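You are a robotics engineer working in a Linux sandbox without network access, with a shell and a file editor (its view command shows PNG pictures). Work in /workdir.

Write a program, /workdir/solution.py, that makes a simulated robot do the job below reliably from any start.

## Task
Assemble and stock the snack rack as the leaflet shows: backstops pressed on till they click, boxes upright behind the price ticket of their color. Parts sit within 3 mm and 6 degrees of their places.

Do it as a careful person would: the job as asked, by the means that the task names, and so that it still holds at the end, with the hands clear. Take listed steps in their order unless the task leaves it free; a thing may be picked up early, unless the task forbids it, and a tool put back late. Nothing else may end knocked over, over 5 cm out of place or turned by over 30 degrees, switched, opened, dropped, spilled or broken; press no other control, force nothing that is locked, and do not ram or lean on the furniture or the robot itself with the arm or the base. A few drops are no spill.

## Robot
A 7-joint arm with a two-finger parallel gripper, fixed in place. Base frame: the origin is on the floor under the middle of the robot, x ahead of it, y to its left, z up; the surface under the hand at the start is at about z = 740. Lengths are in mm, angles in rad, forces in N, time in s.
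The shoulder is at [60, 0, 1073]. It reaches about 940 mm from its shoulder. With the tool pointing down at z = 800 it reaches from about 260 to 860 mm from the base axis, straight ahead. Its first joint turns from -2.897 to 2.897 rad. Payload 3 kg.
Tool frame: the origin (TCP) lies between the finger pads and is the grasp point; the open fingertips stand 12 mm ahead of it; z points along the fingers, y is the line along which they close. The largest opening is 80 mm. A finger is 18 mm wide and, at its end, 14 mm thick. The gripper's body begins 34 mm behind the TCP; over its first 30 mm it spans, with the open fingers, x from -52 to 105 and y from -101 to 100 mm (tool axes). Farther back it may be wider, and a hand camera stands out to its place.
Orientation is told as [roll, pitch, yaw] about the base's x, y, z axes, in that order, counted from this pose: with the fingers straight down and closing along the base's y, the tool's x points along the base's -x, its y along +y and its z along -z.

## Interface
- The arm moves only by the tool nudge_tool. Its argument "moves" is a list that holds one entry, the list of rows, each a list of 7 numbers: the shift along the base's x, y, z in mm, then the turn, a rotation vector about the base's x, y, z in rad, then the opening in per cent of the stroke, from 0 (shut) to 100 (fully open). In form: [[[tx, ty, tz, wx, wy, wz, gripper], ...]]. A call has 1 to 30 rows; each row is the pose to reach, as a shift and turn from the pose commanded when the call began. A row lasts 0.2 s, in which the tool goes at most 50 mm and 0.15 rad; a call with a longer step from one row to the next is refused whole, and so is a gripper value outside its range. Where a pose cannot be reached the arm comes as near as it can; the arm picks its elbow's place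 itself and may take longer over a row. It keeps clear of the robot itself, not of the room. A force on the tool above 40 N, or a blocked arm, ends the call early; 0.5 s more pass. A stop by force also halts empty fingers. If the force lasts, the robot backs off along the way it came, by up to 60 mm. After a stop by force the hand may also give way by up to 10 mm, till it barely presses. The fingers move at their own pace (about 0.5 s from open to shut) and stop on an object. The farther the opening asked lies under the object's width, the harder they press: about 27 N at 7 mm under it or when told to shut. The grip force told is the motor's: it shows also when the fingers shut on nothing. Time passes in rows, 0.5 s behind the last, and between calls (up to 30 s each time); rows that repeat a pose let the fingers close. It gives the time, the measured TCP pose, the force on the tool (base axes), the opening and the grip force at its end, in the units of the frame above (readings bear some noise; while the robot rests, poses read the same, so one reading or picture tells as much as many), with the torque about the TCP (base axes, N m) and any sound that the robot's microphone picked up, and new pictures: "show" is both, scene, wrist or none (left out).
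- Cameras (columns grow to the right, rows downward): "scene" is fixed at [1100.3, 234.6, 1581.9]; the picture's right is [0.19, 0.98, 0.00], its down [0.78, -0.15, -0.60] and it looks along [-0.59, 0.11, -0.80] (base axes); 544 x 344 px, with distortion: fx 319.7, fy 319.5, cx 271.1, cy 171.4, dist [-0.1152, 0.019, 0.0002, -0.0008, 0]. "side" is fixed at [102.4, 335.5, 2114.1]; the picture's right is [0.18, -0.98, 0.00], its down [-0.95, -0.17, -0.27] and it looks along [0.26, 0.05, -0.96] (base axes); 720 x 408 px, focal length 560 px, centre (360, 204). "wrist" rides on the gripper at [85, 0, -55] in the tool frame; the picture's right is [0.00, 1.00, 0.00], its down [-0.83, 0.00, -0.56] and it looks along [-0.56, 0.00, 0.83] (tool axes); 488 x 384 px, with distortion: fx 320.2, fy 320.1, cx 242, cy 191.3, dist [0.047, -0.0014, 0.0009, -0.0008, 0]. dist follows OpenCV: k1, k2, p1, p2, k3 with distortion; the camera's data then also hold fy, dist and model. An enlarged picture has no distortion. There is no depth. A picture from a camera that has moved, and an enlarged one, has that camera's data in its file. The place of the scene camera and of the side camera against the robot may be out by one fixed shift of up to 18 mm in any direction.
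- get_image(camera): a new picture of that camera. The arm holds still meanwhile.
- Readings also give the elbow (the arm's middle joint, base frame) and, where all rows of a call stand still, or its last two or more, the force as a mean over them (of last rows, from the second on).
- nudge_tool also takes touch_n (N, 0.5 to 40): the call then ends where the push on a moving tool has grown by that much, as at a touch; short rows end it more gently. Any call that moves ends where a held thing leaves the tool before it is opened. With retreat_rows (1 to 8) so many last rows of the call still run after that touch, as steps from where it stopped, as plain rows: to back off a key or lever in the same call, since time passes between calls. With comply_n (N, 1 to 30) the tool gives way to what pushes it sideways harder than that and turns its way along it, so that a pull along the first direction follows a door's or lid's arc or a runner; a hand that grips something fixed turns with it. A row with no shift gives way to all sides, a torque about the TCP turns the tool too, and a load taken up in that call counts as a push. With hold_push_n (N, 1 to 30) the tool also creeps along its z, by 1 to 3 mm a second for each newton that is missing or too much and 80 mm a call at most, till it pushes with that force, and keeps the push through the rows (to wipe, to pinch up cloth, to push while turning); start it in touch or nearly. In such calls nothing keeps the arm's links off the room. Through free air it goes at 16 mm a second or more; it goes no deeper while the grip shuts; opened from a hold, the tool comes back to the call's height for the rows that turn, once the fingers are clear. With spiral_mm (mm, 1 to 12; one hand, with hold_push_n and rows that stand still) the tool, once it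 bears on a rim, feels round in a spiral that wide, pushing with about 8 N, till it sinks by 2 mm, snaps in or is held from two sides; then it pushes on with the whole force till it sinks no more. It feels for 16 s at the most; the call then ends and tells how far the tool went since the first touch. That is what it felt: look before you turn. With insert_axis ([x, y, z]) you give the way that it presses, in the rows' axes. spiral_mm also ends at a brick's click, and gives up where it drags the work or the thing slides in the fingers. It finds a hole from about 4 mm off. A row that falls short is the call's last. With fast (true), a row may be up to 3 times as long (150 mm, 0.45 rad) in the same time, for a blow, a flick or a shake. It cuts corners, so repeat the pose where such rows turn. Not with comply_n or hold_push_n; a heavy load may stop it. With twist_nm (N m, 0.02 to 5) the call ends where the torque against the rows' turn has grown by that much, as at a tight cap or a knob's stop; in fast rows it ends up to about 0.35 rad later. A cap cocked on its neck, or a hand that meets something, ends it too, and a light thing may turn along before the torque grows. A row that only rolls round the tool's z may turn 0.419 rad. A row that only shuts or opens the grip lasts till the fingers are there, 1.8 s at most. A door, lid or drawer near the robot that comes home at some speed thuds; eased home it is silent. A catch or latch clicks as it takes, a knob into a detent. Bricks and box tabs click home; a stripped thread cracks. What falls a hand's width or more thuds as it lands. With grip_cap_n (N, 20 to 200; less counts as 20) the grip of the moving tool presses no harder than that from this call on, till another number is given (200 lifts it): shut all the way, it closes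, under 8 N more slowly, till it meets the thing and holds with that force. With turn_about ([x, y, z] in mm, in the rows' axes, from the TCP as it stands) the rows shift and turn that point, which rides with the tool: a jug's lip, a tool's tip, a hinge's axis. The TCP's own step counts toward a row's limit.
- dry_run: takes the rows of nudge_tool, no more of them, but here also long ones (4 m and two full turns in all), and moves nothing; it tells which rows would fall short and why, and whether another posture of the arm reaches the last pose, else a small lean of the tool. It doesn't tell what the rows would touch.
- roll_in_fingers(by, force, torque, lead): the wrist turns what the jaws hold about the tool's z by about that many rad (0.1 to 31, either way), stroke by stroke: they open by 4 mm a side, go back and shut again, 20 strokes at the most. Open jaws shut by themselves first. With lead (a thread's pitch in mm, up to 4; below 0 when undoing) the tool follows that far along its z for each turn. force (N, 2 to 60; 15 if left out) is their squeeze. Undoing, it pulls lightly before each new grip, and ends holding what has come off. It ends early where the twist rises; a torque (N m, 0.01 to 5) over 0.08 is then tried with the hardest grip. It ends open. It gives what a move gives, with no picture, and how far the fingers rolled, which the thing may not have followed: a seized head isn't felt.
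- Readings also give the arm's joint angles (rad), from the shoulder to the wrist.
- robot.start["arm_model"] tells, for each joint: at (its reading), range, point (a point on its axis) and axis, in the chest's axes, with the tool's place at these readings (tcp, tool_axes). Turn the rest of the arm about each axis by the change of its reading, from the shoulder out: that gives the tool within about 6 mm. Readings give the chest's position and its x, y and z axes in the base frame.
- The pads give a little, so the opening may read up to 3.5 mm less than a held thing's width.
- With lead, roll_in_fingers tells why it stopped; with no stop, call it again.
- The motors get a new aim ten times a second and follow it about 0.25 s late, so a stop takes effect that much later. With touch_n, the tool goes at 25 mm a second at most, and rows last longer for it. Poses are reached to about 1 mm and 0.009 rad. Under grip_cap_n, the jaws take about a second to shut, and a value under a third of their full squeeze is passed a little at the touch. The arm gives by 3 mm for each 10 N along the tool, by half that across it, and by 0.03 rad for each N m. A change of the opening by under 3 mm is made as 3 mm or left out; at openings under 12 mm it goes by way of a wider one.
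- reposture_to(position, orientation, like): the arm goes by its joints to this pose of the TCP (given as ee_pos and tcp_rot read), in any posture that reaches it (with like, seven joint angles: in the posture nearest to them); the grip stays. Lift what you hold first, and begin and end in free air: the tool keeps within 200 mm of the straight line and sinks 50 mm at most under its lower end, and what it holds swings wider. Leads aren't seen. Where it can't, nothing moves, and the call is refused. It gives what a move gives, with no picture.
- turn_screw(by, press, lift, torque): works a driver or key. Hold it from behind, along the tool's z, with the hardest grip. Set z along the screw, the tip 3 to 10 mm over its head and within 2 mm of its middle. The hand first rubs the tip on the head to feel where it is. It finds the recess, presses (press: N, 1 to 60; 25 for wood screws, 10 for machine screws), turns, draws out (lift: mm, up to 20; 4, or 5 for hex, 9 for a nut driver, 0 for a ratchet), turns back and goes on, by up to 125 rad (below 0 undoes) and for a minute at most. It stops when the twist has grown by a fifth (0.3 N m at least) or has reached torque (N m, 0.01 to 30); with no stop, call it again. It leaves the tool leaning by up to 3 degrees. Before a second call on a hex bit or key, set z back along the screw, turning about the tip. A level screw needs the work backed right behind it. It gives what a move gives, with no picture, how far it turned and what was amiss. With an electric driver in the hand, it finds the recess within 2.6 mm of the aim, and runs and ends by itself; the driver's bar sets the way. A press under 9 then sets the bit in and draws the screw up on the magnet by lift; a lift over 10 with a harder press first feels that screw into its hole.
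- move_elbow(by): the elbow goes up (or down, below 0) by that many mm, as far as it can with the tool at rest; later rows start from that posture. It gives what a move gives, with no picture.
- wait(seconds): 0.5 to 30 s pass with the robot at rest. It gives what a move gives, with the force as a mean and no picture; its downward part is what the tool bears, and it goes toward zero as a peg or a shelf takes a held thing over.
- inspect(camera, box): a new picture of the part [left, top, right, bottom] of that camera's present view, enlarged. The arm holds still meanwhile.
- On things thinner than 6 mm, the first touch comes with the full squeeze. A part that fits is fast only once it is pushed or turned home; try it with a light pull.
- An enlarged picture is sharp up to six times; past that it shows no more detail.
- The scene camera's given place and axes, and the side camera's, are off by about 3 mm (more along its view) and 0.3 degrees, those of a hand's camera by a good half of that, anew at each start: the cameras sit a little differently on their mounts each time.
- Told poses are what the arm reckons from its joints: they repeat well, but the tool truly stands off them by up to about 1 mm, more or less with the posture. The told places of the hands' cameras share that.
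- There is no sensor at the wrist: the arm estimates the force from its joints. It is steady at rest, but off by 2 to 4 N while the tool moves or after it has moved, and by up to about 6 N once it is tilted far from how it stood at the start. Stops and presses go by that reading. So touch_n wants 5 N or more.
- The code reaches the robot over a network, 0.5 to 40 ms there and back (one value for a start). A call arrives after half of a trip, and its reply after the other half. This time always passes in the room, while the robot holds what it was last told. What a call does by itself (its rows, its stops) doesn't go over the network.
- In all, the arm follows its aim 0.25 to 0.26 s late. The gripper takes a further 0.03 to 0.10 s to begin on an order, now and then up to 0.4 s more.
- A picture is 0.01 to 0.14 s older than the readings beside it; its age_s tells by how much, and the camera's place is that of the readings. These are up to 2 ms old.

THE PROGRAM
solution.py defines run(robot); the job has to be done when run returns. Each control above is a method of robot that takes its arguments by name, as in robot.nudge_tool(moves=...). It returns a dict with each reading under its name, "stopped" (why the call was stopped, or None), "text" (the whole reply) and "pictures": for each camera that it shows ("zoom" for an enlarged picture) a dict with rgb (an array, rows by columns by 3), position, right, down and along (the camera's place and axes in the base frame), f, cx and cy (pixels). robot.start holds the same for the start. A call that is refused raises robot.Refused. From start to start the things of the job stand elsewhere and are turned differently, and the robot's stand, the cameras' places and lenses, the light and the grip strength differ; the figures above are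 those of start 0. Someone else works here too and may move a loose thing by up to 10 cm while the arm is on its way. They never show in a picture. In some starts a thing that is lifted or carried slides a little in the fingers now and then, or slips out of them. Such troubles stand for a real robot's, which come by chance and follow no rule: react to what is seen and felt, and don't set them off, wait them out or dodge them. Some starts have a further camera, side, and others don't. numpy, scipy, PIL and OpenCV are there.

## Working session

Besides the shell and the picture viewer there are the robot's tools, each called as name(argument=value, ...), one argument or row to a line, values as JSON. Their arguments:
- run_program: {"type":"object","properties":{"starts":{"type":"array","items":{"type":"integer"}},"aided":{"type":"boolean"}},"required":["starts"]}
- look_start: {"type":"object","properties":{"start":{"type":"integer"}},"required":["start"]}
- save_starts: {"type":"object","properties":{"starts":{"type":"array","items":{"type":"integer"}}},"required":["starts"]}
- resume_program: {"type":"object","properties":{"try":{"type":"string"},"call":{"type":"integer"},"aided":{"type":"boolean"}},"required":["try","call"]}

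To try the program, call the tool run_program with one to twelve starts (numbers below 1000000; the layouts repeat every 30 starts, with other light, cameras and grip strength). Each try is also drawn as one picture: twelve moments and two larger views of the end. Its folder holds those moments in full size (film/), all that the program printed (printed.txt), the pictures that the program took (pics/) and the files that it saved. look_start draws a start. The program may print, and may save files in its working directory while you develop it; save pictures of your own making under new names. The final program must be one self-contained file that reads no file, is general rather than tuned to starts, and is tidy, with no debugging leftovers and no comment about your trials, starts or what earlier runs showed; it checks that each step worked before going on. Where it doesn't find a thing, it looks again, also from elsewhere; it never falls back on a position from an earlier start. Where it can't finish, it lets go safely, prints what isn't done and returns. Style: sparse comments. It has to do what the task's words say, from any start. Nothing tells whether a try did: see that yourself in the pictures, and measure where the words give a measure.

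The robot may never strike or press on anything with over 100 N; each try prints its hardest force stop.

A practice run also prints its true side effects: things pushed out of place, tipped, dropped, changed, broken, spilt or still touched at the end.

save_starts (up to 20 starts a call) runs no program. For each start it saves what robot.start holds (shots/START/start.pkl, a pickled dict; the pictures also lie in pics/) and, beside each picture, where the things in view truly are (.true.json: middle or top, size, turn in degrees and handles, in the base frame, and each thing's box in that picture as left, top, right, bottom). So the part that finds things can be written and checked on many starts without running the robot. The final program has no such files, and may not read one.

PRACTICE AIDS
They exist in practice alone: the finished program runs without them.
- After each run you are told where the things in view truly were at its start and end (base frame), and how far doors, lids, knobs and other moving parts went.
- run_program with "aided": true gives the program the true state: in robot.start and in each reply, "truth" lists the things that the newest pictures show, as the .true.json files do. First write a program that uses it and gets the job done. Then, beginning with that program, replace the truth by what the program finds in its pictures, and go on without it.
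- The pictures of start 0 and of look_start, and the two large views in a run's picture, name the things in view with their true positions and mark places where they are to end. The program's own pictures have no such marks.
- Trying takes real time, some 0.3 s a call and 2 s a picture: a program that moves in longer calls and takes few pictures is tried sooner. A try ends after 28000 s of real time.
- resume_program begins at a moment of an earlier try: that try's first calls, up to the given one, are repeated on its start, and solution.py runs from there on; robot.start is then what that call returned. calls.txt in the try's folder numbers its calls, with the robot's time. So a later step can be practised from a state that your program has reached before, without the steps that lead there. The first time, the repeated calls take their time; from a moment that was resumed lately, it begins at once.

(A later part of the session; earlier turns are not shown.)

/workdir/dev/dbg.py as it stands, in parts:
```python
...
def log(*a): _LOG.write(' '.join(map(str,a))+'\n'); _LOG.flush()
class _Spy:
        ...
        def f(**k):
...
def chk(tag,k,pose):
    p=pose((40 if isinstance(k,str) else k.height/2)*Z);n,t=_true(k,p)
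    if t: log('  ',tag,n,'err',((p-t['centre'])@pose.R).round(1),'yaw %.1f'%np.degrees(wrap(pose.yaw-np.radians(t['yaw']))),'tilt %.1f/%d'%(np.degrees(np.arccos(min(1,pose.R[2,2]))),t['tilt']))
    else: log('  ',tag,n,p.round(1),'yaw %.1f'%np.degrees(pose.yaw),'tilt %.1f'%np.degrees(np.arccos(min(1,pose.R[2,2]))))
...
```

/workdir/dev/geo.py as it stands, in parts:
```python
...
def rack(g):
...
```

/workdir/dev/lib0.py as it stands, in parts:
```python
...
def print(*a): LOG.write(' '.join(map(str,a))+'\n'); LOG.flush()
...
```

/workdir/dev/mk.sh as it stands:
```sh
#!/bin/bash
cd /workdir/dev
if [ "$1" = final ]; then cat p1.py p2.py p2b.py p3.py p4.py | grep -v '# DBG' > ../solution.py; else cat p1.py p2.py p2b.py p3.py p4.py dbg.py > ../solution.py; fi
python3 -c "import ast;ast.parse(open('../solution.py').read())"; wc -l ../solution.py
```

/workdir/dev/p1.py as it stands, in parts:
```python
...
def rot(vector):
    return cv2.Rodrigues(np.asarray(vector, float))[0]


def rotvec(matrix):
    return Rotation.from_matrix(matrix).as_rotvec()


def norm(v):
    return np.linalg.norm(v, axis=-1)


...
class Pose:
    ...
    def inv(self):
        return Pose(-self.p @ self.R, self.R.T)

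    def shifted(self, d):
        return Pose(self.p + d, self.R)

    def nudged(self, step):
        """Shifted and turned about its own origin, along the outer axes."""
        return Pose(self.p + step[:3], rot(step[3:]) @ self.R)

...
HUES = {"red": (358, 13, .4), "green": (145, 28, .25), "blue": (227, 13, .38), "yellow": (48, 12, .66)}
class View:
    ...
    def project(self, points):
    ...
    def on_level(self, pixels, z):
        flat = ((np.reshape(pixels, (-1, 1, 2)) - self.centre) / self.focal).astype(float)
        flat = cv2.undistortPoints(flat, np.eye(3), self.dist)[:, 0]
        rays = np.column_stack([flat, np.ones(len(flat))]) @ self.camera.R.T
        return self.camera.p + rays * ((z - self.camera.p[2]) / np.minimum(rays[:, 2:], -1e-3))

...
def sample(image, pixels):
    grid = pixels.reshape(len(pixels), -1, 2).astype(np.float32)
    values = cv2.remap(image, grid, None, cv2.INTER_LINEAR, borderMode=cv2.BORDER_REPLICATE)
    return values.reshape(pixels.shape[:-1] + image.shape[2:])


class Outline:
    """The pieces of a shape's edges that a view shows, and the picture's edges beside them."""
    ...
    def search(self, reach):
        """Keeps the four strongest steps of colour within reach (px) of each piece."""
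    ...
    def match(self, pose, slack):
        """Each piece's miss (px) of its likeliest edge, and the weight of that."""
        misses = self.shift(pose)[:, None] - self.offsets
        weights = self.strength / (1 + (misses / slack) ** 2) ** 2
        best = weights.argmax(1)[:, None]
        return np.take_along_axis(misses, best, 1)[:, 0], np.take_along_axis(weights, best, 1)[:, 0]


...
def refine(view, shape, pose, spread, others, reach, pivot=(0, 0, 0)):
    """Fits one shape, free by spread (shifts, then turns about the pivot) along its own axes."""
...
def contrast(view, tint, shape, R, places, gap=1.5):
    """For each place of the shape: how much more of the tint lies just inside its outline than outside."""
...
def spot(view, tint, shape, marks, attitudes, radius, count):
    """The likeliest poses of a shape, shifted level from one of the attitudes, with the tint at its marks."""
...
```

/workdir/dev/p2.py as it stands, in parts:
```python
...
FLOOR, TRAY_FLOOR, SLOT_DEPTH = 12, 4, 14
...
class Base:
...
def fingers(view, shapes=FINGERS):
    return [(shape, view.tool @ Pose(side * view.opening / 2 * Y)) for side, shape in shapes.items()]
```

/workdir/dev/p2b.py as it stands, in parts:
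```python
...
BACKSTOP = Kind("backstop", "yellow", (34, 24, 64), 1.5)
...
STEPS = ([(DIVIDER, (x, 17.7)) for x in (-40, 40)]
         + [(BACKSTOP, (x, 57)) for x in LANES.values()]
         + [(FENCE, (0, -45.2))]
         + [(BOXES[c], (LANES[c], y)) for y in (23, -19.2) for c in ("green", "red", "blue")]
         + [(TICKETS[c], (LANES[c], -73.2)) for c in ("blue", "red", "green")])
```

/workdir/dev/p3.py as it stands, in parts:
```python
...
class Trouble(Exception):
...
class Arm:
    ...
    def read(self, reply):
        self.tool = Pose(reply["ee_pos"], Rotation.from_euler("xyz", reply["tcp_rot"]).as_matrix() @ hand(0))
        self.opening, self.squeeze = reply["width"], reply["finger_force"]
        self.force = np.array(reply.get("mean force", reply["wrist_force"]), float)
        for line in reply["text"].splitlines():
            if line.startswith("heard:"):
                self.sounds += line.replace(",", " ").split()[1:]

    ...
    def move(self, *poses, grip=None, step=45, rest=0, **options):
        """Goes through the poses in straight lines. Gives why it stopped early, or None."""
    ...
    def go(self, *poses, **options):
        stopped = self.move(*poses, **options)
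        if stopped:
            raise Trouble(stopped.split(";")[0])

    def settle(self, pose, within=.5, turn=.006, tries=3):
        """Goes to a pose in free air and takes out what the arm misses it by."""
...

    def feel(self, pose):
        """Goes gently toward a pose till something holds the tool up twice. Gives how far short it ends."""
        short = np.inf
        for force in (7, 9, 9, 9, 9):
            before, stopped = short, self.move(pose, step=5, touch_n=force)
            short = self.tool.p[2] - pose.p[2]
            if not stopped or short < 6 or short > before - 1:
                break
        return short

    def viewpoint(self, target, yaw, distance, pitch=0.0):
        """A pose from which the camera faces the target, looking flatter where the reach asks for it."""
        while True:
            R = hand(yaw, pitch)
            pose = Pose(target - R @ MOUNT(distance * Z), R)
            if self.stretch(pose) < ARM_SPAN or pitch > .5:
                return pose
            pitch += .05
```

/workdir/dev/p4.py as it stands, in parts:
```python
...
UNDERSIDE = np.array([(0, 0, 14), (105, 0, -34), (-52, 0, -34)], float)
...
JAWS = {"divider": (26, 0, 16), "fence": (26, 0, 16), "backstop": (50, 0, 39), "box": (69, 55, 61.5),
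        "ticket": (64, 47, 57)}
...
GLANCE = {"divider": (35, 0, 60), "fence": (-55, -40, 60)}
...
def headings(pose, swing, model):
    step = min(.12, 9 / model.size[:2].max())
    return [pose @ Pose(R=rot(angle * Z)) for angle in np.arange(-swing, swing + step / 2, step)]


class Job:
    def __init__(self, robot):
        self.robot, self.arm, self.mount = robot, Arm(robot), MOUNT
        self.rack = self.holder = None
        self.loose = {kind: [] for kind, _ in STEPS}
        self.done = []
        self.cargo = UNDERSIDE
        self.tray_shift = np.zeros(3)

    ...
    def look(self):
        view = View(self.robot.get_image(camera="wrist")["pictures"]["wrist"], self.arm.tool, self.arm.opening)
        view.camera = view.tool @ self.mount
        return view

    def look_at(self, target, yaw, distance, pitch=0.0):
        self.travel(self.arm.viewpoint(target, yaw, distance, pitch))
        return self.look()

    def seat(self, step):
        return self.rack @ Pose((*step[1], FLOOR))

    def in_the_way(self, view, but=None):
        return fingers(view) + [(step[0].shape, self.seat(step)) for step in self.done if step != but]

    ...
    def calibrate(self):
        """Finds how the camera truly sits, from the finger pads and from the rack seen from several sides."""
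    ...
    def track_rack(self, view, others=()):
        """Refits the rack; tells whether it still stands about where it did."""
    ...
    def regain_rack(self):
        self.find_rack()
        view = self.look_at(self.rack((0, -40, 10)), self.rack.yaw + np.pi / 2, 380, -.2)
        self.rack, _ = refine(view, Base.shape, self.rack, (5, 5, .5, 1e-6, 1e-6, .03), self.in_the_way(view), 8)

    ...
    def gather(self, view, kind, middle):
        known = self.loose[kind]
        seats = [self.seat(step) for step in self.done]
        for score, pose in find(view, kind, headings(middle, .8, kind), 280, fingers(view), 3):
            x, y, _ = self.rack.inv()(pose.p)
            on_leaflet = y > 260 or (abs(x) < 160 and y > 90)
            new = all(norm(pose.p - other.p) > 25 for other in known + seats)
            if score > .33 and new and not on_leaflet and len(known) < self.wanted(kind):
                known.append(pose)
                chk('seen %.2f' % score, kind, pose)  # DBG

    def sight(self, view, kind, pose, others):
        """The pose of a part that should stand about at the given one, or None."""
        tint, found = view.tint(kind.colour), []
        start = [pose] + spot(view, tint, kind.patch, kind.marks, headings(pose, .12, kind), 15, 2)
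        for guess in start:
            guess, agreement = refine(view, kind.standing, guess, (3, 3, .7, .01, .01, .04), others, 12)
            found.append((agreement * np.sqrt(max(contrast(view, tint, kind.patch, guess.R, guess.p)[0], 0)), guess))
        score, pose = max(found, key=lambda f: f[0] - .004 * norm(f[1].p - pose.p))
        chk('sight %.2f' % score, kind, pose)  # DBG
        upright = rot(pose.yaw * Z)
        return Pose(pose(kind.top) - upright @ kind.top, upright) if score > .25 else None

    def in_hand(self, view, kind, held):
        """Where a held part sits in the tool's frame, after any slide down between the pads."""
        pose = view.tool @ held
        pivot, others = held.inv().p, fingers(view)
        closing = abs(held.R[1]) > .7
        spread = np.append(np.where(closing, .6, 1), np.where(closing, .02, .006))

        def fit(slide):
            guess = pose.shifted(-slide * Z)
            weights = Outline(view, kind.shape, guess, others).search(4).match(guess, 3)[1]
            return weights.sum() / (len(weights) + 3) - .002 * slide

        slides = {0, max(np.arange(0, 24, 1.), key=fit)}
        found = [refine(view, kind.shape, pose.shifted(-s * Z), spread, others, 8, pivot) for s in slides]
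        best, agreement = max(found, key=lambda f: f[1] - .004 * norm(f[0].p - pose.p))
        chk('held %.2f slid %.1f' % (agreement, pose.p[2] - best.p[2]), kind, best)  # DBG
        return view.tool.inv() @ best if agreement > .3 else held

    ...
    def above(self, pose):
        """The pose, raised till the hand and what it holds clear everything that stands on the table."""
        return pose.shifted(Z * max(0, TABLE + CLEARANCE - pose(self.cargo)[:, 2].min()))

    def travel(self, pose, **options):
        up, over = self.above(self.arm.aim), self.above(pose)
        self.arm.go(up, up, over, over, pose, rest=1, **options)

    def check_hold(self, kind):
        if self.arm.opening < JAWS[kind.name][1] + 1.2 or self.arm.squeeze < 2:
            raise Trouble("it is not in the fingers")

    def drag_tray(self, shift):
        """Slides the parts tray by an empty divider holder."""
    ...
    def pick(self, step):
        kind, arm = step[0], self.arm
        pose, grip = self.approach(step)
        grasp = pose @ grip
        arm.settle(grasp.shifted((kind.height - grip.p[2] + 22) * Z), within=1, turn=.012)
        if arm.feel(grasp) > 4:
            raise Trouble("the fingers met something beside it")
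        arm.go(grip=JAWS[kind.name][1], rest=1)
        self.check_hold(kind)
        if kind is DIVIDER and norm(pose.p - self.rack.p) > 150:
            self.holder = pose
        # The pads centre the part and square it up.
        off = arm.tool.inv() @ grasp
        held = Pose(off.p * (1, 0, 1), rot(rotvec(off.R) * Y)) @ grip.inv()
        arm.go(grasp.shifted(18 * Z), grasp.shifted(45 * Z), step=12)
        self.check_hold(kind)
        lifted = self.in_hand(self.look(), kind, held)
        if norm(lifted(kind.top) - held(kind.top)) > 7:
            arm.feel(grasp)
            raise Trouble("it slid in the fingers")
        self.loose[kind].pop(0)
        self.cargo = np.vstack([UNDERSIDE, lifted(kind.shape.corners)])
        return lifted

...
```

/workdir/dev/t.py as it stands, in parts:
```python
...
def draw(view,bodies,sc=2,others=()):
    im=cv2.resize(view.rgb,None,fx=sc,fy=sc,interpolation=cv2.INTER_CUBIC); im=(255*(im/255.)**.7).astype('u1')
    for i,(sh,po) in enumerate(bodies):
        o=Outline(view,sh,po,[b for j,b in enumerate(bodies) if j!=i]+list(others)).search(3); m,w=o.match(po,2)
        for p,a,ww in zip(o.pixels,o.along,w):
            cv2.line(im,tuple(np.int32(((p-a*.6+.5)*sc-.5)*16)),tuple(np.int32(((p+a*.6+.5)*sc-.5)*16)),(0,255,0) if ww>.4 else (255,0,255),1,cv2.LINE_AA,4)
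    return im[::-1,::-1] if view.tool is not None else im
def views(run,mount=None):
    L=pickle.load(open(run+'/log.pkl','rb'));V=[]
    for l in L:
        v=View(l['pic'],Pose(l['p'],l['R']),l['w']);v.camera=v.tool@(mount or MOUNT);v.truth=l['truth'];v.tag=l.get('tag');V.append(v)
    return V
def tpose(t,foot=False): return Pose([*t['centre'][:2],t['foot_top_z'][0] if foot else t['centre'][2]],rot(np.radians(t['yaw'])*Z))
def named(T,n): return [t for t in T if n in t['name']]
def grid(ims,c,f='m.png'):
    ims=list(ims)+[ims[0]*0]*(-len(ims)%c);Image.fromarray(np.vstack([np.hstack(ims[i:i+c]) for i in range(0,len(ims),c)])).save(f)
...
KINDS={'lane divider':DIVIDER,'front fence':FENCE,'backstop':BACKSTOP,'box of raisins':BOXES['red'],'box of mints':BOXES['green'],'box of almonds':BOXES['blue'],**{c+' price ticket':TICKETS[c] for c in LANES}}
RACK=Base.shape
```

```bash
cd /workdir; cat > dev/ed.py <<'E'
class Ed:
    def __init__(s,f): s.f='/workdir/dev/'+f; s.s=open(s.f).read()
    def rep(s,a,b):
        assert s.s.count(a)==1,(s.s.count(a),a)
        s.s=s.s.replace(a,b); open(s.f,'w').write(s.s)
    def between(s,a,b,new):
        i=s.s.index(a); j=s.s.index(b,i+1) if b else len(s.s)
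        s.s=s.s[:i]+new+s.s[j:]; open(s.f,'w').write(s.s)
E
python3 - <<'E'
exec(open('/workdir/dev/ed.py').read())
e=Ed('p3.py')
e.between('    def feel(','    def viewpoint(','''    def feel(self, pose, beyond=0):
        """Goes gently down to a pose, or beyond, till something holds the tool up. Gives how far over it it ends."""
        short = np.inf
        for force in (7, 9, 9, 9, 9):
            before, stopped = short, self.move(pose.shifted(-beyond * Z), step=5, touch_n=force)
            short = self.tool.p[2] - pose.p[2]
            if not stopped or short < 2.5 or short > before - 1:
                break
        return short

''')
e=Ed('p4.py')
e.between('    def sight(','    def in_hand(','''    def sight(self, view, kind, pose, others):
        """The pose of a part that should stand about at the given one, or None."""
        tint, found = view.tint(kind.colour), []
        for guess in [pose] + spot(view, tint, kind.patch, kind.marks, headings(pose, .12, kind), 15, 2):
            guess, agreement = refine(view, kind.standing, guess, (3, 3, .8, .01, .01, .04), others, 12)
            outlined = max(contrast(view, tint, kind.patch, guess.R, guess.p)[0], 0)
            coloured = kind.colour not in HUES or sample(tint, view.project(guess(kind.marks))).max() > .5
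            found.append((agreement * (.7 + .5 * outlined) * coloured, guess))
        score, pose = max(found, key=lambda f: f[0] - .004 * norm(f[1].p - pose.p))
        chk('sight %.2f' % score, kind, pose)  # DBG
        upright = rot(pose.yaw * Z)
        return Pose(pose(kind.top) - upright @ kind.top, upright) if score > .42 else None

''')
e.rep('''            on_leaflet =''','''            if abs(x) < 123 and abs(y) < 85:
                top = view.on_level(view.project(pose(kind.top)), self.rack.p[2] + FLOOR + kind.height)[0]
                pose = pose.shifted(top - pose(kind.top))
            on_leaflet =''')
e.rep('''    def check_hold(self, kind):
        if self.arm.opening < JAWS[kind.name][1] + 1.2 or self.arm.squeeze < 2:
''','''    def holds(self, kind):
        return self.arm.opening > JAWS[kind.name][1] + 1.2 and self.arm.squeeze > 2

    def check_hold(self, kind):
        if not self.holds(kind):
''')
e.between('        held = Pose(off.p',None,'''        self.held = first = Pose(off.p * (1, 0, 1), rot(rotvec(off.R) * Y)) @ grip.inv()
        self.source, self.cargo = pose, np.vstack([UNDERSIDE, first(kind.shape.corners - 5 * Z)])
        arm.go(grasp.shifted(45 * Z), step=12)
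        self.check_hold(kind)
        self.held = self.in_hand(self.look(), kind, first)
        if norm(self.held(kind.top) - first(kind.top)) > 7:
            raise Trouble("it slid in the fingers")

    def line_up(self, kind):
        """Looks at the held part and the rack together; tells whether the rack is where it was."""
        self.check_hold(kind)
        view = self.look()
        self.held = self.in_hand(view, kind, self.held)
        return self.track_rack(view, [(kind.shape, view.tool @ self.held)])

    def place(self, step):
        kind, arm = step[0], self.arm
        for _ in range(3):
            self.travel(self.above(self.seat(step) @ self.held.inv()))
            if self.line_up(kind):
                break
            self.regain_rack()
        else:
            raise Trouble("the rack could not be made out")
        self.loose[kind][0] = self.seat(step)
        across = np.cross(Z, kind.length)
        for offset in (0 * X, 0 * X, 1.3 * across, -1.3 * across, 2 * kind.length, -2 * kind.length):
            arm.go((self.seat(step) @ self.held.inv()).shifted(30 * Z), step=25, rest=1)
            self.line_up(kind)
            target = self.seat(step) @ Pose(offset) @ self.held.inv()
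            arm.settle(target.shifted(20 * Z), turn=min(.008, .8 / kind.size.max()))
            short = arm.feel(target, beyond=4)
            chk('short %.1f' % short, kind, self.seat(step))  # DBG
            if short < (8 if kind.plate else 4.5):
                break
        else:
            raise Trouble("it does not go into its place")
        if kind is BACKSTOP:
            self.press()
        self.let_go(kind)

    def press(self):
        """Presses the held backstop down, giving way to the sides, till it clicks and stays so when let go."""
        arm = self.arm
        arm.sounds.clear()
        for _ in range(4):
            arm.move(grip=JAWS["backstop"][1], rest=1)
            unloaded = arm.force * (1, 1, 0)
            for _ in range(12):
                push = arm.force - unloaded
                if arm.sounds[-1:] == ["snap"] or push[2] > 35:
                    break
                if arm.move(arm.aim.shifted(np.append(push[:2] / 7, -3 if push[2] < 27 else -1.5)), step=1.5, rest=1):
                    break
            arm.move(arm.tool.shifted(-2.5 * Z), step=3)
            arm.move(grip=JAWS["backstop"][2], rest=1)
            if arm.sounds[-1:] == ["snap"]:
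                return
            arm.go(arm.aim.shifted(3 * Z))
        raise Trouble("it does not click")

    def let_go(self, kind):
        self.arm.move(grip=max(self.arm.grip, JAWS[kind.name][2]), rest=1)
        self.cargo = UNDERSIDE
        self.arm.move(self.arm.aim.shifted(32 * Z), step=12)

    def put_back(self, kind):
        """Frees the hand: what it still holds goes back where it was taken from."""
        arm = self.arm
        if self.holds(kind):
            target = self.source @ self.held.inv()
            if norm((target.p - arm.tool.p)[:2]) > 10:
                self.travel(self.above(target))
            arm.settle(target.shifted(20 * Z))
            arm.feel(target, beyond=4)
        self.loose[kind][:1] = [self.source] if self.holds(kind) else self.loose[kind][:1]
        self.let_go(kind)

    def confirm(self, step):
        kind = step[0]
        self.arm.go(self.seat(step) @ Pose(GLANCE.get(kind.name, 50 * Z)) @ self.held.inv(), rest=1)
        view = self.look()
        self.track_rack(view, [(kind.shape, self.seat(step))])
        pose = self.sight(view, kind, self.seat(step), self.in_the_way(view) + [(Base.shape, self.rack)])
        if pose is None:
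            raise Trouble("it is not seen in its place")
        miss = self.seat(step).inv() @ pose
        log('   miss', miss.p, round(miss.yaw, 3))  # DBG
        if norm(miss.p[:2]) > (5 if kind.plate else 2.3) or abs(miss.yaw) > .08:
            raise Trouble("it stands off its place")
        self.loose[kind].pop(0)
        self.done.append(step)

    def do(self, step):
        for tries_left in range(4, -1, -1):
            try:
                log('STEP', step[0].name, step[0].colour, step[1])  # DBG
                self.pick(step)
                self.place(step)
                return self.confirm(step)
            except Trouble:
                log('TROUBLE', __import__('sys').exc_info()[1])  # DBG
                self.put_back(step[0])
                if not tries_left:
                    raise


def run(robot):
    job = Job(robot)
    try:
        job.calibrate()
        for step in STEPS:
            job.do(step)
        if job.tray_shift.any():
            job.drag_tray(-job.tray_shift)
        job.look_at(job.rack(40 * Z), job.rack.yaw + np.pi / 2, 330, 0)
    except Trouble as trouble:
        print("stopped:", trouble, len(job.done))
''')
e.rep("self.rack = self.holder = None","self.rack = self.holder = self.held = self.source = None")
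E
bash dev/mk.sh
```

```text
959 ../solution.py
```

run_program(
  starts=[18,3],
  aided=true,
)

```text
start 18: the program ran to its end; ended at 678 s after 550 calls; force stops 0; side effects: none; picture: runs/009_start18/film.png
truly, at the start (base frame, mm): snack rack base middle [600.0, 427.0, 780.0], turned -47.0 degrees; front fence middle [906.0, 277.0, 770.0], turned -43.0 degrees; lane divider middle [745.0, 249.0, 773.0], turned -43.0 degrees; lane divider middle [785.0, 212.0, 773.0], turned -43.0 degrees; red price ticket middle [873.0, 145.0, 762.0], turned -43.0 degrees; green price ticket middle [913.0, 189.0, 762.0], turned -43.0 degrees; blue price ticket middle [832.0, 100.0, 762.0], turned -43.0 degrees; box of raisins middle [445.0, 700.0, 794.0], turned -52.0 degrees; box of raisins middle [438.0, 580.0, 794.0], turned -52.0 degrees; box of mints middle [500.0, 629.0, 794.0], turned -52.0 degrees; box of mints middle [326.0, 722.0, 794.0], turned -52.0 degrees; box of almonds middle [389.0, 771.0, 794.0], turned -52.0 degrees; box of almonds middle [382.0, 651.0, 794.0], turned -52.0 degrees; backstop middle [261.0, 667.0, 776.0], turned -52.0 degrees; backstop middle [315.0, 598.0, 776.0], turned -52.0 degrees; backstop middle [369.0, 529.0, 776.0], turned -52.0 degrees
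truly, at the end (base frame, mm): snack rack base middle [601.0, 427.0, 780.0], turned -47.0 degrees; front fence middle [568.0, 397.0, 778.0], turned -47.0 degrees; lane divider middle [586.0, 469.0, 781.0], turned -47.0 degrees; lane divider middle [642.0, 410.0, 781.0], turned -47.0 degrees; red price ticket middle [493.0, 436.0, 770.0], turned -47.0 degrees; green price ticket middle [547.0, 379.0, 775.0], turned -47.0 degrees; blue price ticket middle [602.0, 319.0, 770.0], turned -47.0 degrees; box of raisins middle [531.0, 471.0, 802.0], turned -47.0 degrees; box of raisins middle [561.0, 501.0, 802.0], turned -47.0 degrees; box of mints middle [585.0, 414.0, 802.0], turned -47.0 degrees; box of mints middle [616.0, 442.0, 802.0], turned -47.0 degrees; box of almonds middle [638.0, 354.0, 802.0], turned -46.0 degrees; box of almonds middle [671.0, 384.0, 802.0], turned -47.0 degrees; backstop middle [587.0, 525.0, 784.0], turned -47.0 degrees; backstop middle [642.0, 466.0, 784.0], turned -47.0 degrees; backstop middle [697.0, 408.0, 784.0], turned -47.0 degrees
stopped: it was not found 14

start 3: the program ran to its end; ended at 727 s after 655 calls; force stops 0; side effects: none; picture: runs/009_start3/film.png
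truly, at the start (base frame, mm): snack rack base middle [431.0, 380.0, 780.0], turned -51.0 degrees; front fence middle [728.0, 242.0, 770.0], turned -45.0 degrees; lane divider middle [566.0, 220.0, 773.0], turned -45.0 degrees; lane divider middle [605.0, 182.0, 773.0], turned -45.0 degrees; red price ticket middle [690.0, 111.0, 762.0], turned -45.0 degrees; green price ticket middle [732.0, 154.0, 762.0], turned -45.0 degrees; blue price ticket middle [648.0, 69.0, 762.0], turned -45.0 degrees; box of raisins middle [281.0, 680.0, 794.0], turned -42.0 degrees; box of raisins middle [295.0, 560.0, 794.0], turned -42.0 degrees; box of mints middle [348.0, 620.0, 794.0], turned -42.0 degrees; box of mints middle [161.0, 680.0, 794.0], turned -42.0 degrees; box of almonds middle [214.0, 740.0, 794.0], turned -42.0 degrees; box of almonds middle [228.0, 620.0, 794.0], turned -42.0 degrees; backstop middle [106.0, 616.0, 776.0], turned -42.0 degrees; backstop middle [171.0, 557.0, 776.0], turned -42.0 degrees; backstop middle [237.0, 498.0, 776.0], turned -42.0 degrees
truly, at the end (base frame, mm): snack rack base middle [431.0, 380.0, 780.0], turned -51.0 degrees; front fence middle [397.0, 352.0, 778.0], turned -51.0 degrees; lane divider middle [420.0, 423.0, 781.0], turned -51.0 degrees; lane divider middle [471.0, 361.0, 781.0], turned -51.0 degrees; red price ticket middle [324.0, 396.0, 770.0], turned -51.0 degrees; green price ticket middle [374.0, 334.0, 770.0], turned -51.0 degrees; blue price ticket middle [425.0, 273.0, 770.0], turned -50.0 degrees; box of raisins middle [364.0, 429.0, 802.0], turned -51.0 degrees; box of raisins middle [397.0, 456.0, 802.0], turned -50.0 degrees; box of mints middle [411.0, 371.0, 802.0], turned -51.0 degrees; box of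 mints middle [448.0, 396.0, 802.0], turned -50.0 degrees; box of almonds middle [466.0, 306.0, 802.0], turned -50.0 degrees; box of almonds middle [499.0, 332.0, 802.0], turned -50.0 degrees; backstop middle [425.0, 478.0, 784.0], turned -51.0 degrees; backstop middle [476.0, 417.0, 784.0], turned -51.0 degrees; backstop middle [526.0, 355.0, 784.0], turned -51.0 degrees
stopped: it does not go into its place 14
```

```bash
cd /workdir; cat > dev/st.py <<'E'
import sys,re,numpy as np,collections
np.set_printoptions(suppress=True,precision=1,linewidth=200)
S=collections.defaultdict(list)
for r in sys.argv[1:]:
    base=np.zeros(3)
    for l in open(r+'/log.txt'):
        if l.startswith('STEP'): st=l.split()[1];ph='pre'
        m=re.match(r'\s+(\w+) (-?[\d.]+) .*err \[(.*)\] yaw (\S+) tilt (\S+)/',l)
        if m:
            if m[1]=='short': ph='post'
            S[st,m[1]+(ph if m[1] in('sight','track') else '')].append([float(m[2]),*map(float,m[3].split()),float(m[4]),float(m[5])])
for k,a in S.items():
    if k[1]=='seen': continue
    a=np.array(a);print('%-9s%-10s%3d q %.2f %.2f %.2f'%(*k,len(a),a[:,0].min(),np.median(a[:,0]),a[:,0].max()),'med',np.median(a[:,1:],0),'lo',a[:,1:5].min(0),'hi',a[:,1:].max(0))
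E
python3 dev/st.py runs/009*; for r in runs/009*; do grep -B4 TROUB $r/log.txt | grep -v '#' | head -20; grep -A14 'STEP ticket green' <(grep -v '#' $r/log.txt) | head -16; tail -1 $r/log.txt; done
```

```text
divider  sightpre    5 q 0.51 0.60 0.64 med [ 0.   0.  -0.9  0.1  0.1] lo [-0.4 -0.6 -1.3 -0.2] hi [ 0.5  0.7 -0.4  0.5  0.2]
divider  held       18 q 0.74 0.85 0.91 med [ 0.4  0.   0.  -0.1  0.3] lo [-0.1 -0.8 -0.7 -0.6] hi [1.4 0.5 0.9 0.3 0.9]
divider  trackpre    9 q 0.78 0.88 0.91 med [ 0.6  0.5 -0.8  0.   0. ] lo [ 0.3  0.1 -1.3 -0.1] hi [ 1.6  1.1 -0.4  0.1  0. ]
divider  short       8 q 1.10 6.20 11.70 med [ 0.6  0.3 -5.7  0.1  0. ] lo [ -0.1  -0.5 -10.6   0. ] hi [ 1.1  0.7 -0.5  0.2  0. ]
divider  trackpost   8 q 0.80 0.85 0.91 med [ 1.4  0.9 -0.6  0.1  0. ] lo [-0.5  0.3 -1.3 -0.1] hi [ 1.7  1.2 -0.5  0.2  0. ]
divider  sightpost   4 q 0.58 0.60 0.69 med [-0.6  0.5 -0.7 -0.1  0.1] lo [-1.1  0.  -1.4 -0.2] hi [ 0.7  1.4 -0.4  0.   0.3]
backstop sightpre    6 q 0.88 0.91 0.93 med [ 0.5  1.4 -1.6 -0.2  0.2] lo [-0.7  1.3 -2.  -0.3] hi [ 1.1  2.1 -1.2  0.2  0.3]
backstop held       18 q 0.81 0.82 0.84 med [ 0.5  1.4 -1.6 -0.1  0.3] lo [-0.6  0.8 -2.4 -0.8] hi [ 1.5  2.2 -0.8  0.2  0.5]
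backstop trackpre   12 q 0.63 0.78 0.90 med [ 0.8  0.5 -0.9  0.1  0. ] lo [ 0.  -0.3 -1.2  0. ] hi [ 1.4  1.  -0.4  0.3  0. ]
backstop short       6 q 0.40 0.75 0.80 med [ 0.5  0.6 -1.9  0.1  0. ] lo [-0.1  0.1 -2.2 -0.7] hi [ 0.9  1.4 -1.4  0.2  0. ]
backstop trackpost   6 q 0.76 0.81 0.89 med [ 0.7  0.7 -0.6  0.2  0. ] lo [-0.3  0.1 -1.3 -0. ] hi [ 1.4  1.8 -0.3  0.3  0. ]
backstop sightpost   6 q 0.94 0.95 0.98 med [ 1.   1.1 -1.2  0.2  0.2] lo [-0.4  0.9 -2.  -0.7] hi [ 1.4  1.2 -0.7  0.6  0.3]
fence    sightpre    2 q 0.83 0.89 0.95 med [ 0.5 -0.  -0.6  0.2  0.2] lo [-0.2 -0.3 -0.9  0.2] hi [ 1.1  0.2 -0.2  0.2  0.2]
fence    held        6 q 0.79 0.85 0.88 med [ 0.2 -0.1 -2.8 -0.1  0.5] lo [-0.4 -0.8 -4.2 -0.4] hi [ 1.   0.4 -1.6  0.1  0.9]
fence    trackpre    4 q 0.68 0.71 0.76 med [ 0.8  0.8 -0.4  0.2  0. ] lo [ 0.2  0.6 -0.8  0.2] hi [ 1.5  0.9 -0.   0.2  0. ]
fence    short       2 q -4.20 -0.75 2.70 med [ 0.8  0.2 -3.4  0.2  0. ] lo [ 0.3 -0.7 -6.8  0.2] hi [ 1.2  1.1 -0.   0.2  0. ]
fence    trackpost   2 q 0.69 0.70 0.71 med [ 1.1  0.5 -0.5  0.1  0. ] lo [ 0.6  0.5 -0.9  0.1] hi [ 1.7  0.5 -0.   0.1  0. ]
fence    sightpost   2 q 0.57 0.57 0.58 med [ 1.4  0.2 -0.7 -0.1  0.1] lo [ 1.1 -0.6 -1.1 -0.1] hi [ 1.6  0.9 -0.3 -0.1  0.1]
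box      sightpre   13 q 0.74 0.91 1.02 med [ 0.6  2.2 -2.4  0.   0.4] lo [-0.3  0.8 -3.1 -1.5] hi [ 1.3  2.5 -1.6  0.4  0.6]
box      held       39 q 0.68 0.78 0.90 med [ 0.7  2.6 -2.7  0.   0.3] lo [-0.4  1.4 -4.4 -1.4] hi [ 1.6  4.1 -1.6  0.4  1.6]
box      trackpre   26 q 0.65 0.79 0.89 med [ 1.   0.9 -0.6  0.2  0. ] lo [-0.4  0.6 -1.1 -0.1] hi [ 1.6  1.7 -0.3  0.3  0. ]
box      short      13 q -3.10 -1.90 -1.00 med [ 0.6  2.7 -0.6  0.1  0. ] lo [-0.4  1.5 -1.1 -0.8] hi [ 1.2  4.1 -0.3  0.2  0. ]
box      trackpost  13 q 0.67 0.80 0.91 med [ 1.1  0.9 -0.6  0.1  0. ] lo [-0.   0.7 -0.9  0. ] hi [ 1.6  1.5 -0.3  0.2  0. ]
box      sightpost  13 q 0.75 0.81 0.93 med [ 0.5  1.6 -2.1 -0.3  0.3] lo [-0.3  1.  -2.4 -0.6] hi [ 1.8  2.7 -1.5  0.4  0.7]
ticket   sightpre   32 q 0.00 0.36 1.03 med [ 0.3  1.1 -0.6  0.6  0.1] lo [-10.4  -0.3  -5.9  -5.2] hi [ 9.2 11.3  0.2  7.9  0.4]
ticket   held       46 q 0.64 0.75 0.83 med [ 1.1  1.7 -1.   2.9  0.4] lo [-0.8  0.7 -1.7 -1.9] hi [ 2.   2.6 -0.2  4.4  1.2]
ticket   trackpre   20 q 0.58 0.67 0.81 med [ 1.1  1.1 -0.4  0.1  0. ] lo [-1.   0.3 -0.8 -0.1] hi [2.  1.9 0.1 0.2 0. ]
ticket   short      26 q -1.20 11.15 13.20 med [  1.2   1.3 -12.3   2.5   0. ] lo [ -0.9   0.8 -14.6  -0.8] hi [ 3.1  3.4 -0.1  4.1  0. ]
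ticket   trackpost  22 q 0.55 0.61 0.73 med [ 1.6  1.2 -0.4  0.1  0. ] lo [-0.2  1.  -0.7 -0.1] hi [ 2.1  1.7 -0.1  0.3  0. ]
ticket   sightpost   6 q 0.36 0.90 0.97 med [ 0.4  0.9 -0.3  0.   0.1] lo [-9.   0.1 -0.6 -0.5] hi [9.6 2.5 0.3 0.2 0.1]
   held 0.84 slid -0.1 divider err [ 0.2  0.5 -0.3] yaw -0.0 tilt 0.3/1
   track 0.91 base err [ 0.5  0.4 -0.8] yaw -0.0 tilt 0.0/0
TROUBLE stopped in row 4: the held thing left the tool
--
   track 0.55 base err [ 0.3  1.3 -0.5] yaw 0.1 tilt 0.0/0
   sight 0.36 green price err [ 9.6  2.5 -0.2] yaw -0.0 tilt 0.0/0
TROUBLE it is not seen in its place
--
   seen 0.41 green price err [-0.3 -0.1 -0.5] yaw 2.8 tilt 0.0/0
   sight 0.39 green price err [-9.2  1.7 -0.4] yaw 7.9 tilt 0.2/0
TROUBLE it could not be made out
--
TROUBLE it was not found
--
   short 10.8 green price err [  1.1   0.8 -12.4] yaw 2.1 tilt 0.0/1
TROUBLE stopped in row 2: the held thing left the tool
--
TROUBLE it was not found
STEP ticket green (0, -73.2)
   sight 0.97 green price err [ 0.3  1.2 -1.3] yaw 0.9 tilt 0.2/0
   held 0.83 slid -0.1 green price err [-0.2  1.1 -0.6] yaw -0.2 tilt 1.1/0
   held 0.79 slid -0.1 green price err [ 0.3  2.3 -0.7] yaw 0.4 tilt 0.4/1
   track 0.66 base err [ 0.8  0.9 -0.4] yaw 0.1 tilt 0.0/0
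   held 0.77 slid 0.1 green price err [ 0.3  1.7 -1.3] yaw 0.2 tilt 0.3/1
   track 0.61 base err [-0.   1.3 -0.5] yaw -0.1 tilt 0.0/0
   short -1.0 green price err [-0.5  1.  -0.5] yaw -0.1 tilt 0.0/1
   track 0.55 base err [ 0.3  1.3 -0.5] yaw 0.1 tilt 0.0/0
   sight 0.36 green price err [ 9.6  2.5 -0.2] yaw -0.0 tilt 0.0/0
TROUBLE it is not seen in its place
STEP ticket green (0, -73.2)
   sight 0.36 green price err [-10.4   1.1  -0.3] yaw 7.0 tilt 0.0/0
   seen 0.37 green price err [ 0.3  0.1 -0.5] yaw 3.3 tilt 0.0/0
   sight 0.00 green price err [ 0.3 -0.  -0.7] yaw 0.6 tilt 0.2/0
   seen 0.37 green price err [ 0.4  0.3 -0.5] yaw 3.2 tilt 0.0/0
real 716 cpu 11
   track 0.84 base err [ 1.5  1.1 -0.6] yaw 0.1 tilt 0.0/0
   sight 0.80 raisins err [ 1.   1.2 -1.8] yaw 0.1 tilt 0.7/0
   miss [ 0.12 -3.28 -1.13] 0.001
TROUBLE it stands off its place
--
   track 0.57 base err [ 1.8  1.2 -0.4] yaw 0.0 tilt 0.0/0
   sight 0.42 green price err [-9.   2.3  0.3] yaw 0.0 tilt 0.1/0
   miss [-9.55  1.25  0.65] 0.0
TROUBLE it stands off its place
--
   short 10.7 green price err [  2.2   1.5 -11.1] yaw 1.2 tilt 0.0/1
TROUBLE it does not go into its place
--
   seen 0.48 green price err [-0.3  1.3 -0.1] yaw 2.3 tilt 0.1/0
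   sight 0.41 green price err [ 9.2  2.4 -0.2] yaw -4.4 tilt 0.1/0
TROUBLE it could not be made out
--
   short 13.0 green price err [  3.1   2.6 -14.4] yaw 3.1 tilt 0.0/1
TROUBLE it does not go into its place
--
STEP ticket green (0, -73.2)
   sight 0.99 green price err [ 1.6  0.4 -1. ] yaw 0.3 tilt 0.1/0
   held 0.79 slid 0.2 green price err [ 1.   1.  -0.5] yaw 0.3 tilt 0.1/0
   held 0.80 slid 0.1 green price err [ 1.   1.7 -0.2] yaw -0.1 tilt 0.3/1
   track 0.68 base err [1.4 0.7 0.1] yaw 0.1 tilt 0.0/0
   held 0.79 slid 0.1 green price err [ 1.3  1.9 -1.6] yaw -0.1 tilt 0.6/1
   track 0.69 base err [ 1.5  1.4 -0.3] yaw 0.2 tilt 0.0/0
   short -0.7 green price err [ 0.6  1.3 -0.3] yaw 0.2 tilt 0.0/0
   track 0.57 base err [ 1.8  1.2 -0.4] yaw 0.0 tilt 0.0/0
   sight 0.42 green price err [-9.   2.3  0.3] yaw 0.0 tilt 0.1/0
   miss [-9.55  1.25  0.65] 0.0
TROUBLE it stands off its place
STEP ticket green (0, -73.2)
   sight 0.00 green price err [ 0.6  0.8 -0.4] yaw 0.3 tilt 0.0/0
   seen 0.49 green price err [-0.4  0.9 -0.4] yaw 2.8 tilt 0.0/0
   sight 0.00 green price err [ 0.8  0.8 -0.6] yaw 0.9 tilt 0.2/0
real 845 cpu 12
```

```bash
cd /workdir; grep -B8 -A1 'short 1[01].*divider' runs/009*/log.txt -h | cut -c1-150 | sed 's/: the force on.*//' | head -42; cat >> dev/t.py <<'E'
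def load(r):
    c=pickle.load(open(r+'/cal.pkl','rb'));V=views(r,Pose(*c[:2]));n=0;st=''
    for v in V: v.tags=[]
    for l in open(r+'/log.txt'):
        if l.startswith('STEP'): st=l[5:].strip()
        elif ' pic ' in l: n=int(l.split()[2])-1;V[n].step=st
        elif '#' not in l: V[n].tags.append(l.strip())
    for v in V: v.tag=' | '.join(v.tags)
    return V,Pose(*c[2:])
def kindof(v):
    a=v.step.split(); return [k for k in KINDS.values() if [k.name,k.colour]==a[:2]][0]
def nearest(v,k):
    n=[n for n in KINDS if KINDS[n] is k][0];return min([tpose(t,1) for t in named(v.truth,n)],key=lambda t:norm(t(k.top)-v.tool.p))
E
cat > dev/t3.py <<'E'
exec(open('dev/t.py').read())
ims=[]
for r in sorted(glob.glob('runs/009*')):
    V,B=load(r)
    for c in ('blue','green'):
        v=[v for v in V if v.step.startswith('ticket '+c) and 'track' in v.tag and 'sight' in v.tag][0];k=kindof(v);ims.append(draw(v,[(k.standing,nearest(v,k)),(RACK,B)],1,fingers(v)))
    v=[v for v in V if v.step.startswith('box') and 'held' in v.tag][3*len(ims)//2];k=kindof(v);p,q=refine(v,k.shape,nearest(v,k),(1,1,1,.02,.01,.01),fingers(v),8);ims.append(draw(v,[(k.shape,p)],1,fingers(v)))
grid(ims,3)
E
python3 dev/t3.py
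```

```text
   track 0.91 base err [ 0.4  0.2 -0.8] yaw -0.0 tilt 0.0/0
      #35 t=49 5 [ -0.4  -0.4 -92.6] g0.0  [586.2, 468.8, 822.6] F [1.1, -1.3, 0.3] w 3.1 32.0 
      #36 pic 14 wrist
   held 0.90 slid -0.7 divider err [ 0.6 -0.8 -0.1] yaw -0.2 tilt 0.6/0
   track 0.88 base err [ 0.6  0.5 -1. ] yaw 0.0 tilt 0.0/0
      #37 t=50 1 [  0.5   0.2 -10.9] g0.0  [586.9, 469.0, 811.5] F [1.4, -0.5, 0.9] w 3.1 31.7 
      #38 t=51 5 [  0.   0. -24.] g0.0 {'touch_n': 7} [586.7, 468.0, 802.9] F [0.6, -0.2, 1.8] w 3.1 31.9 ['stopped in row 4
      #39 t=52 4 [  0.    0.  -15.2] g0.0 {'touch_n': 9} [586.6, 468.0, 802.4] F [0.8, -1.3, 0.9] w 3.1 31.9 ['stopped in row 3
   short 10.7 divider err [  0.2   0.4 -10. ] yaw 0.0 tilt 0.0/1
      #40 t=53 2 [ 0.   0.  19.3] g0.0  [586.4, 468.9, 822.0] F [0.0, -1.1, -0.5] w 3.1 31.9 
--
      #40 t=52 5 [ -0.4  -0.2 -92.1] g0.0  [471.8, 359.8, 823.0] F [-2.6, 1.0, -0.7] w 3.0 23.7 
      #41 pic 16 wrist
   held 0.87 slid -0.5 divider err [1.3 0.4 0.9] yaw 0.2 tilt 0.6/0
   track 0.78 base err [ 1.5  1.1 -0.4] yaw 0.1 tilt 0.0/0
      #42 t=53 1 [  0.3   0.2 -10.4] g0.0  [471.9, 360.2, 813.3] F [-2.5, -0.7, 1.0] w 3.0 23.7 
      #43 t=54 1 [ 0.4 -0.  -0.6] g0.0  [472.3, 360.1, 812.5] F [-3.0, 0.1, 0.0] w 3.0 24.6 
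      #44 t=55 5 [  0.   0. -24.] g0.0 {'touch_n': 7} [472.0, 359.7, 803.6] F [-1.7, -1.7, 1.1] w 3.0 23.7 ['stopped in row 4
      #45 t=56 3 [  0.    0.  -14.9] g0.0 {'touch_n': 9} [471.9, 359.7, 803.5] F [-2.5, -0.7, -0.8] w 3.0 24.0 ['stopped in row 2
   short 10.8 divider err [  0.7   0.4 -10.4] yaw 0.1 tilt 0.0/1
      #46 t=57 2 [ 0.   0.  19.2] g0.0  [472.3, 359.9, 822.3] F [-3.9, -0.5, -0.9] w 3.0 24.2 
--
   held 0.86 slid -0.3 divider err [1.  0.2 0.5] yaw -0.3 tilt 0.3/1
   track 0.80 base err [ 1.4  1.  -0.5] yaw 0.1 tilt 0.0/0
      #48 t=57 1 [ -0.1   0.  -10.4] g0.0  [472.5, 359.9, 812.1] F [-1.5, 1.5, 0.4] w 3.0 24.4 
      #49 t=58 1 [-0.4  0.3  0.2] g0.0  [472.3, 360.7, 812.0] F [-2.5, 0.8, -0.3] w 3.0 24.1 
      #50 t=59 1 [-0.2 -0.5  0.3] g0.0  [472.2, 359.8, 812.8] F [-3.6, 2.3, 0.9] w 3.0 24.1 
      #51 t=60 1 [-0.1  0.4 -0.5] g0.0  [472.3, 360.7, 811.7] F [-2.7, -1.1, -0.3] w 3.0 23.5 
      #52 t=61 5 [  0.   0. -24.] g0.0 {'touch_n': 7} [472.4, 360.8, 804.7] F [-1.0, -1.9, 0.5] w 3.0 24.3 ['stopped in row 4
      #53 t=62 4 [  0.    0.  -16.4] g0.0 {'touch_n': 9} [472.3, 360.2, 804.0] F [-1.7, -0.3, -1.2] w 3.0 23.5 ['stopped in row 3
   short 11.7 divider err [  0.6   0.2 -10.5] yaw 0.1 tilt 0.0/1
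      #54 t=63 2 [ 0.   0.  18.3] g0.0  [471.4, 359.9, 821.9] F [-1.4, 0.5, -0.3] w 3.0 23.9 
--
   held 0.89 slid -0.2 divider err [1.  0.2 0.3] yaw -0.2 tilt 0.5/1
   track 0.80 base err [ 1.7  0.8 -0.6] yaw 0.1 tilt 0.0/0
      #56 t=64 1 [ -0.6   0.8 -10.3] g0.0  [471.0, 360.7, 812.0] F [-2.9, -1.2, 2.1] w 3.0 24.2 
      #57 t=64 1 [0.6 0.3 0. ] g0.0  [470.9, 360.9, 811.7] F [-3.3, -0.7, 1.1] w 3.0 24.6 
      #58 t=65 1 [0.7 0.1 0.3] g0.0  [472.8, 361.4, 812.9] F [-3.2, 0.1, -0.4] w 3.0 24.0 
      #59 t=66 1 [-1.2 -0.4 -0.9] g0.0  [471.3, 361.1, 811.5] F [-3.2, 1.0, -0.4] w 3.0 23.6 
      #60 t=67 5 [  0.   0. -24.] g0.0 {'touch_n': 7} [472.0, 360.5, 804.3] F [-0.1, -1.7, 0.5] w 3.0 24.4 ['stopped in row 4
      #61 t=68 4 [  0.    0.  -16.3] g0.0 {'touch_n': 9} [471.8, 360.4, 803.7] F [-1.3, -1.3, -0.4] w 3.0 23.7 ['stopped in row 3
   short 11.7 divider err [  1.    0.1 -10.6] yaw 0.1 tilt 0.0/1
```

View /workdir/m.png

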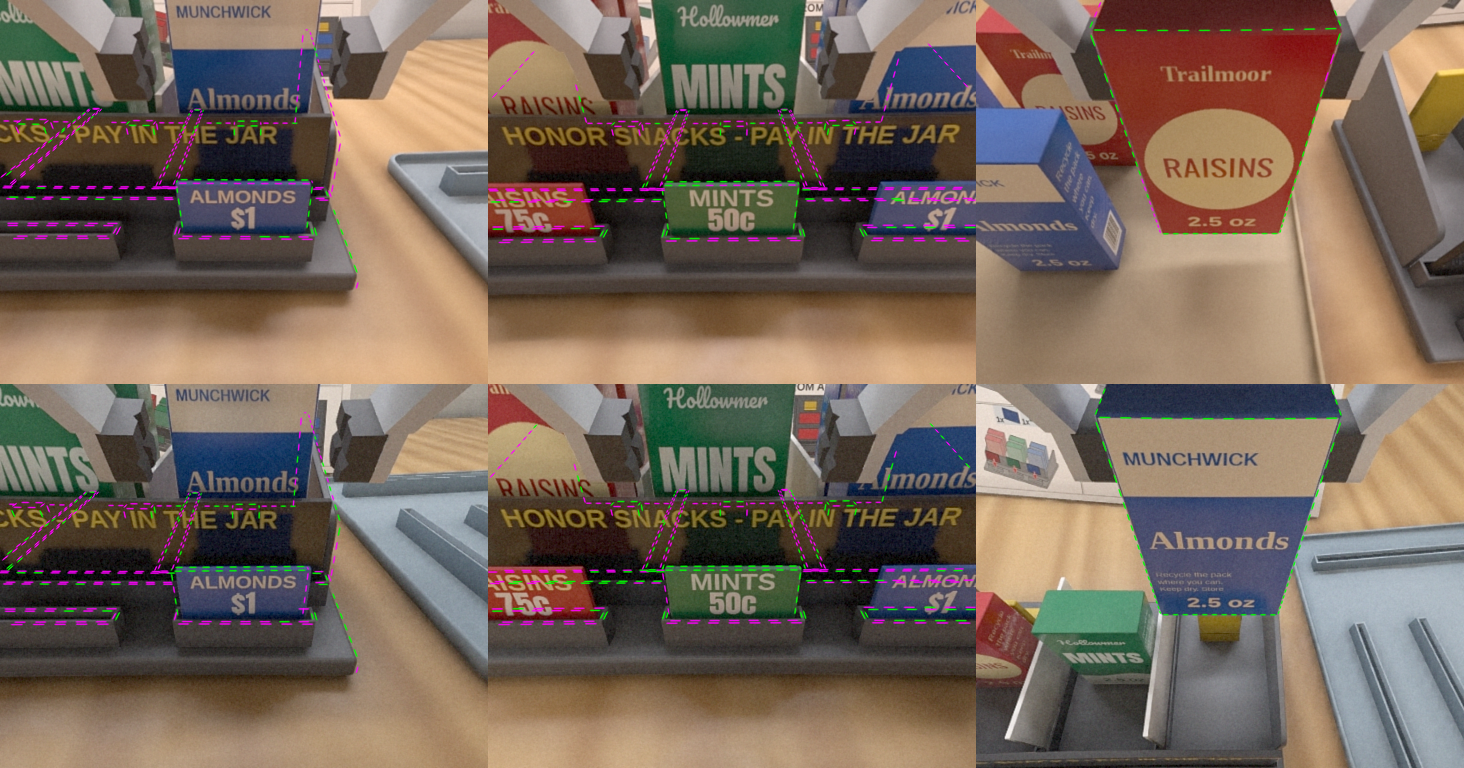

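```bash
cd /workdir
cat > dev/t2.py <<'E'
exec(open('dev/t.py').read())
from scipy.optimize import least_squares
R={}
for r in sorted(glob.glob('runs/009*')):
    V,B=load(r)
    for v in V:
        if not v.step or 'track' in v.tag or not ('sight' in v.tag or 'held' in v.tag) or 'ticket green' in v.step: continue
        k=kindof(v);t=nearest(v,k);held='held' in v.tag;sh=k.shape if held else k.standing
        t=t.shifted((B.p[2]-740)*Z)
        p,q=refine(v,sh,t,(3,3,3,.02,.02,.04),fingers(v),12)
        o=Outline(v,sh,p,fingers(v)).search(3);m,w=o.match(p,1.5)
        def res(x):
            P=p.nudged(x[:6])
            return np.r_[np.sqrt(w)*(m+((v.project(P(o.points*(1+x[6:]/k.size)))-o.pixels)*o.across).sum(1)),(P.p[2]-t.p[2])*20,x[3:5]*(50 if held else 500),x[6:]*[.2,.2,3]]
        x=least_squares(res,np.zeros(9)).x
        R.setdefault((k.name,held),[]).append(np.r_[x[6:],t.inv()(p.p+x[:3]),np.sqrt((res(x)**2).mean())])
for k,a in R.items(): print(k,len(a),np.median(a,0),np.std(a,0))
E
python3 dev/t2.py
```

```text
('divider', False) 5 [-0.28  0.06 -0.    0.38 -0.21 -0.    0.29] [0.08 0.9  0.   0.44 0.17 0.   0.08]
('divider', True) 5 [ 0.17  0.02  0.03  0.31 -0.18  0.    0.34] [0.03 0.03 0.02 0.81 0.17 0.   0.06]
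('backstop', False) 6 [-0.61 -4.05 -0.09  0.41 -1.54 -0.    0.29] [0.06 0.4  0.01 0.59 0.51 0.   0.01]
('backstop', True) 6 [-0.4   0.48  0.01  0.56  1.    0.    0.26] [0.12 0.13 0.   0.41 0.44 0.   0.02]
('fence', False) 2 [-0.8  -0.14 -0.01 -0.03 -0.06 -0.    0.22] [0.71 0.04 0.01 0.85 0.04 0.   0.02]
('fence', True) 2 [-0.   -0.22 -0.   43.26 -0.43 -0.    0.31] [ 0.    0.04  0.   16.44  0.33  0.    0.01]
('box', False) 13 [-1.15 -0.87 -0.41  0.48  0.41 -0.    0.38] [0.12 0.3  0.13 0.5  0.53 0.   0.03]
('box', True) 13 [-1.78 -0.46 -0.56  0.52  0.8  -0.01  0.39] [0.35 0.56 0.24 0.37 0.77 0.   0.07]
('ticket', False) 4 [-0.74  0.07 -0.    0.27 -0.21 -0.    0.16] [0.11 0.04 0.   0.82 0.21 0.   0.01]
('ticket', True) 4 [-0.59 -2.41 -0.31  0.21 -0.6  -0.01  0.3 ] [0.34 0.56 0.24 0.8  0.96 0.   0.07]
```

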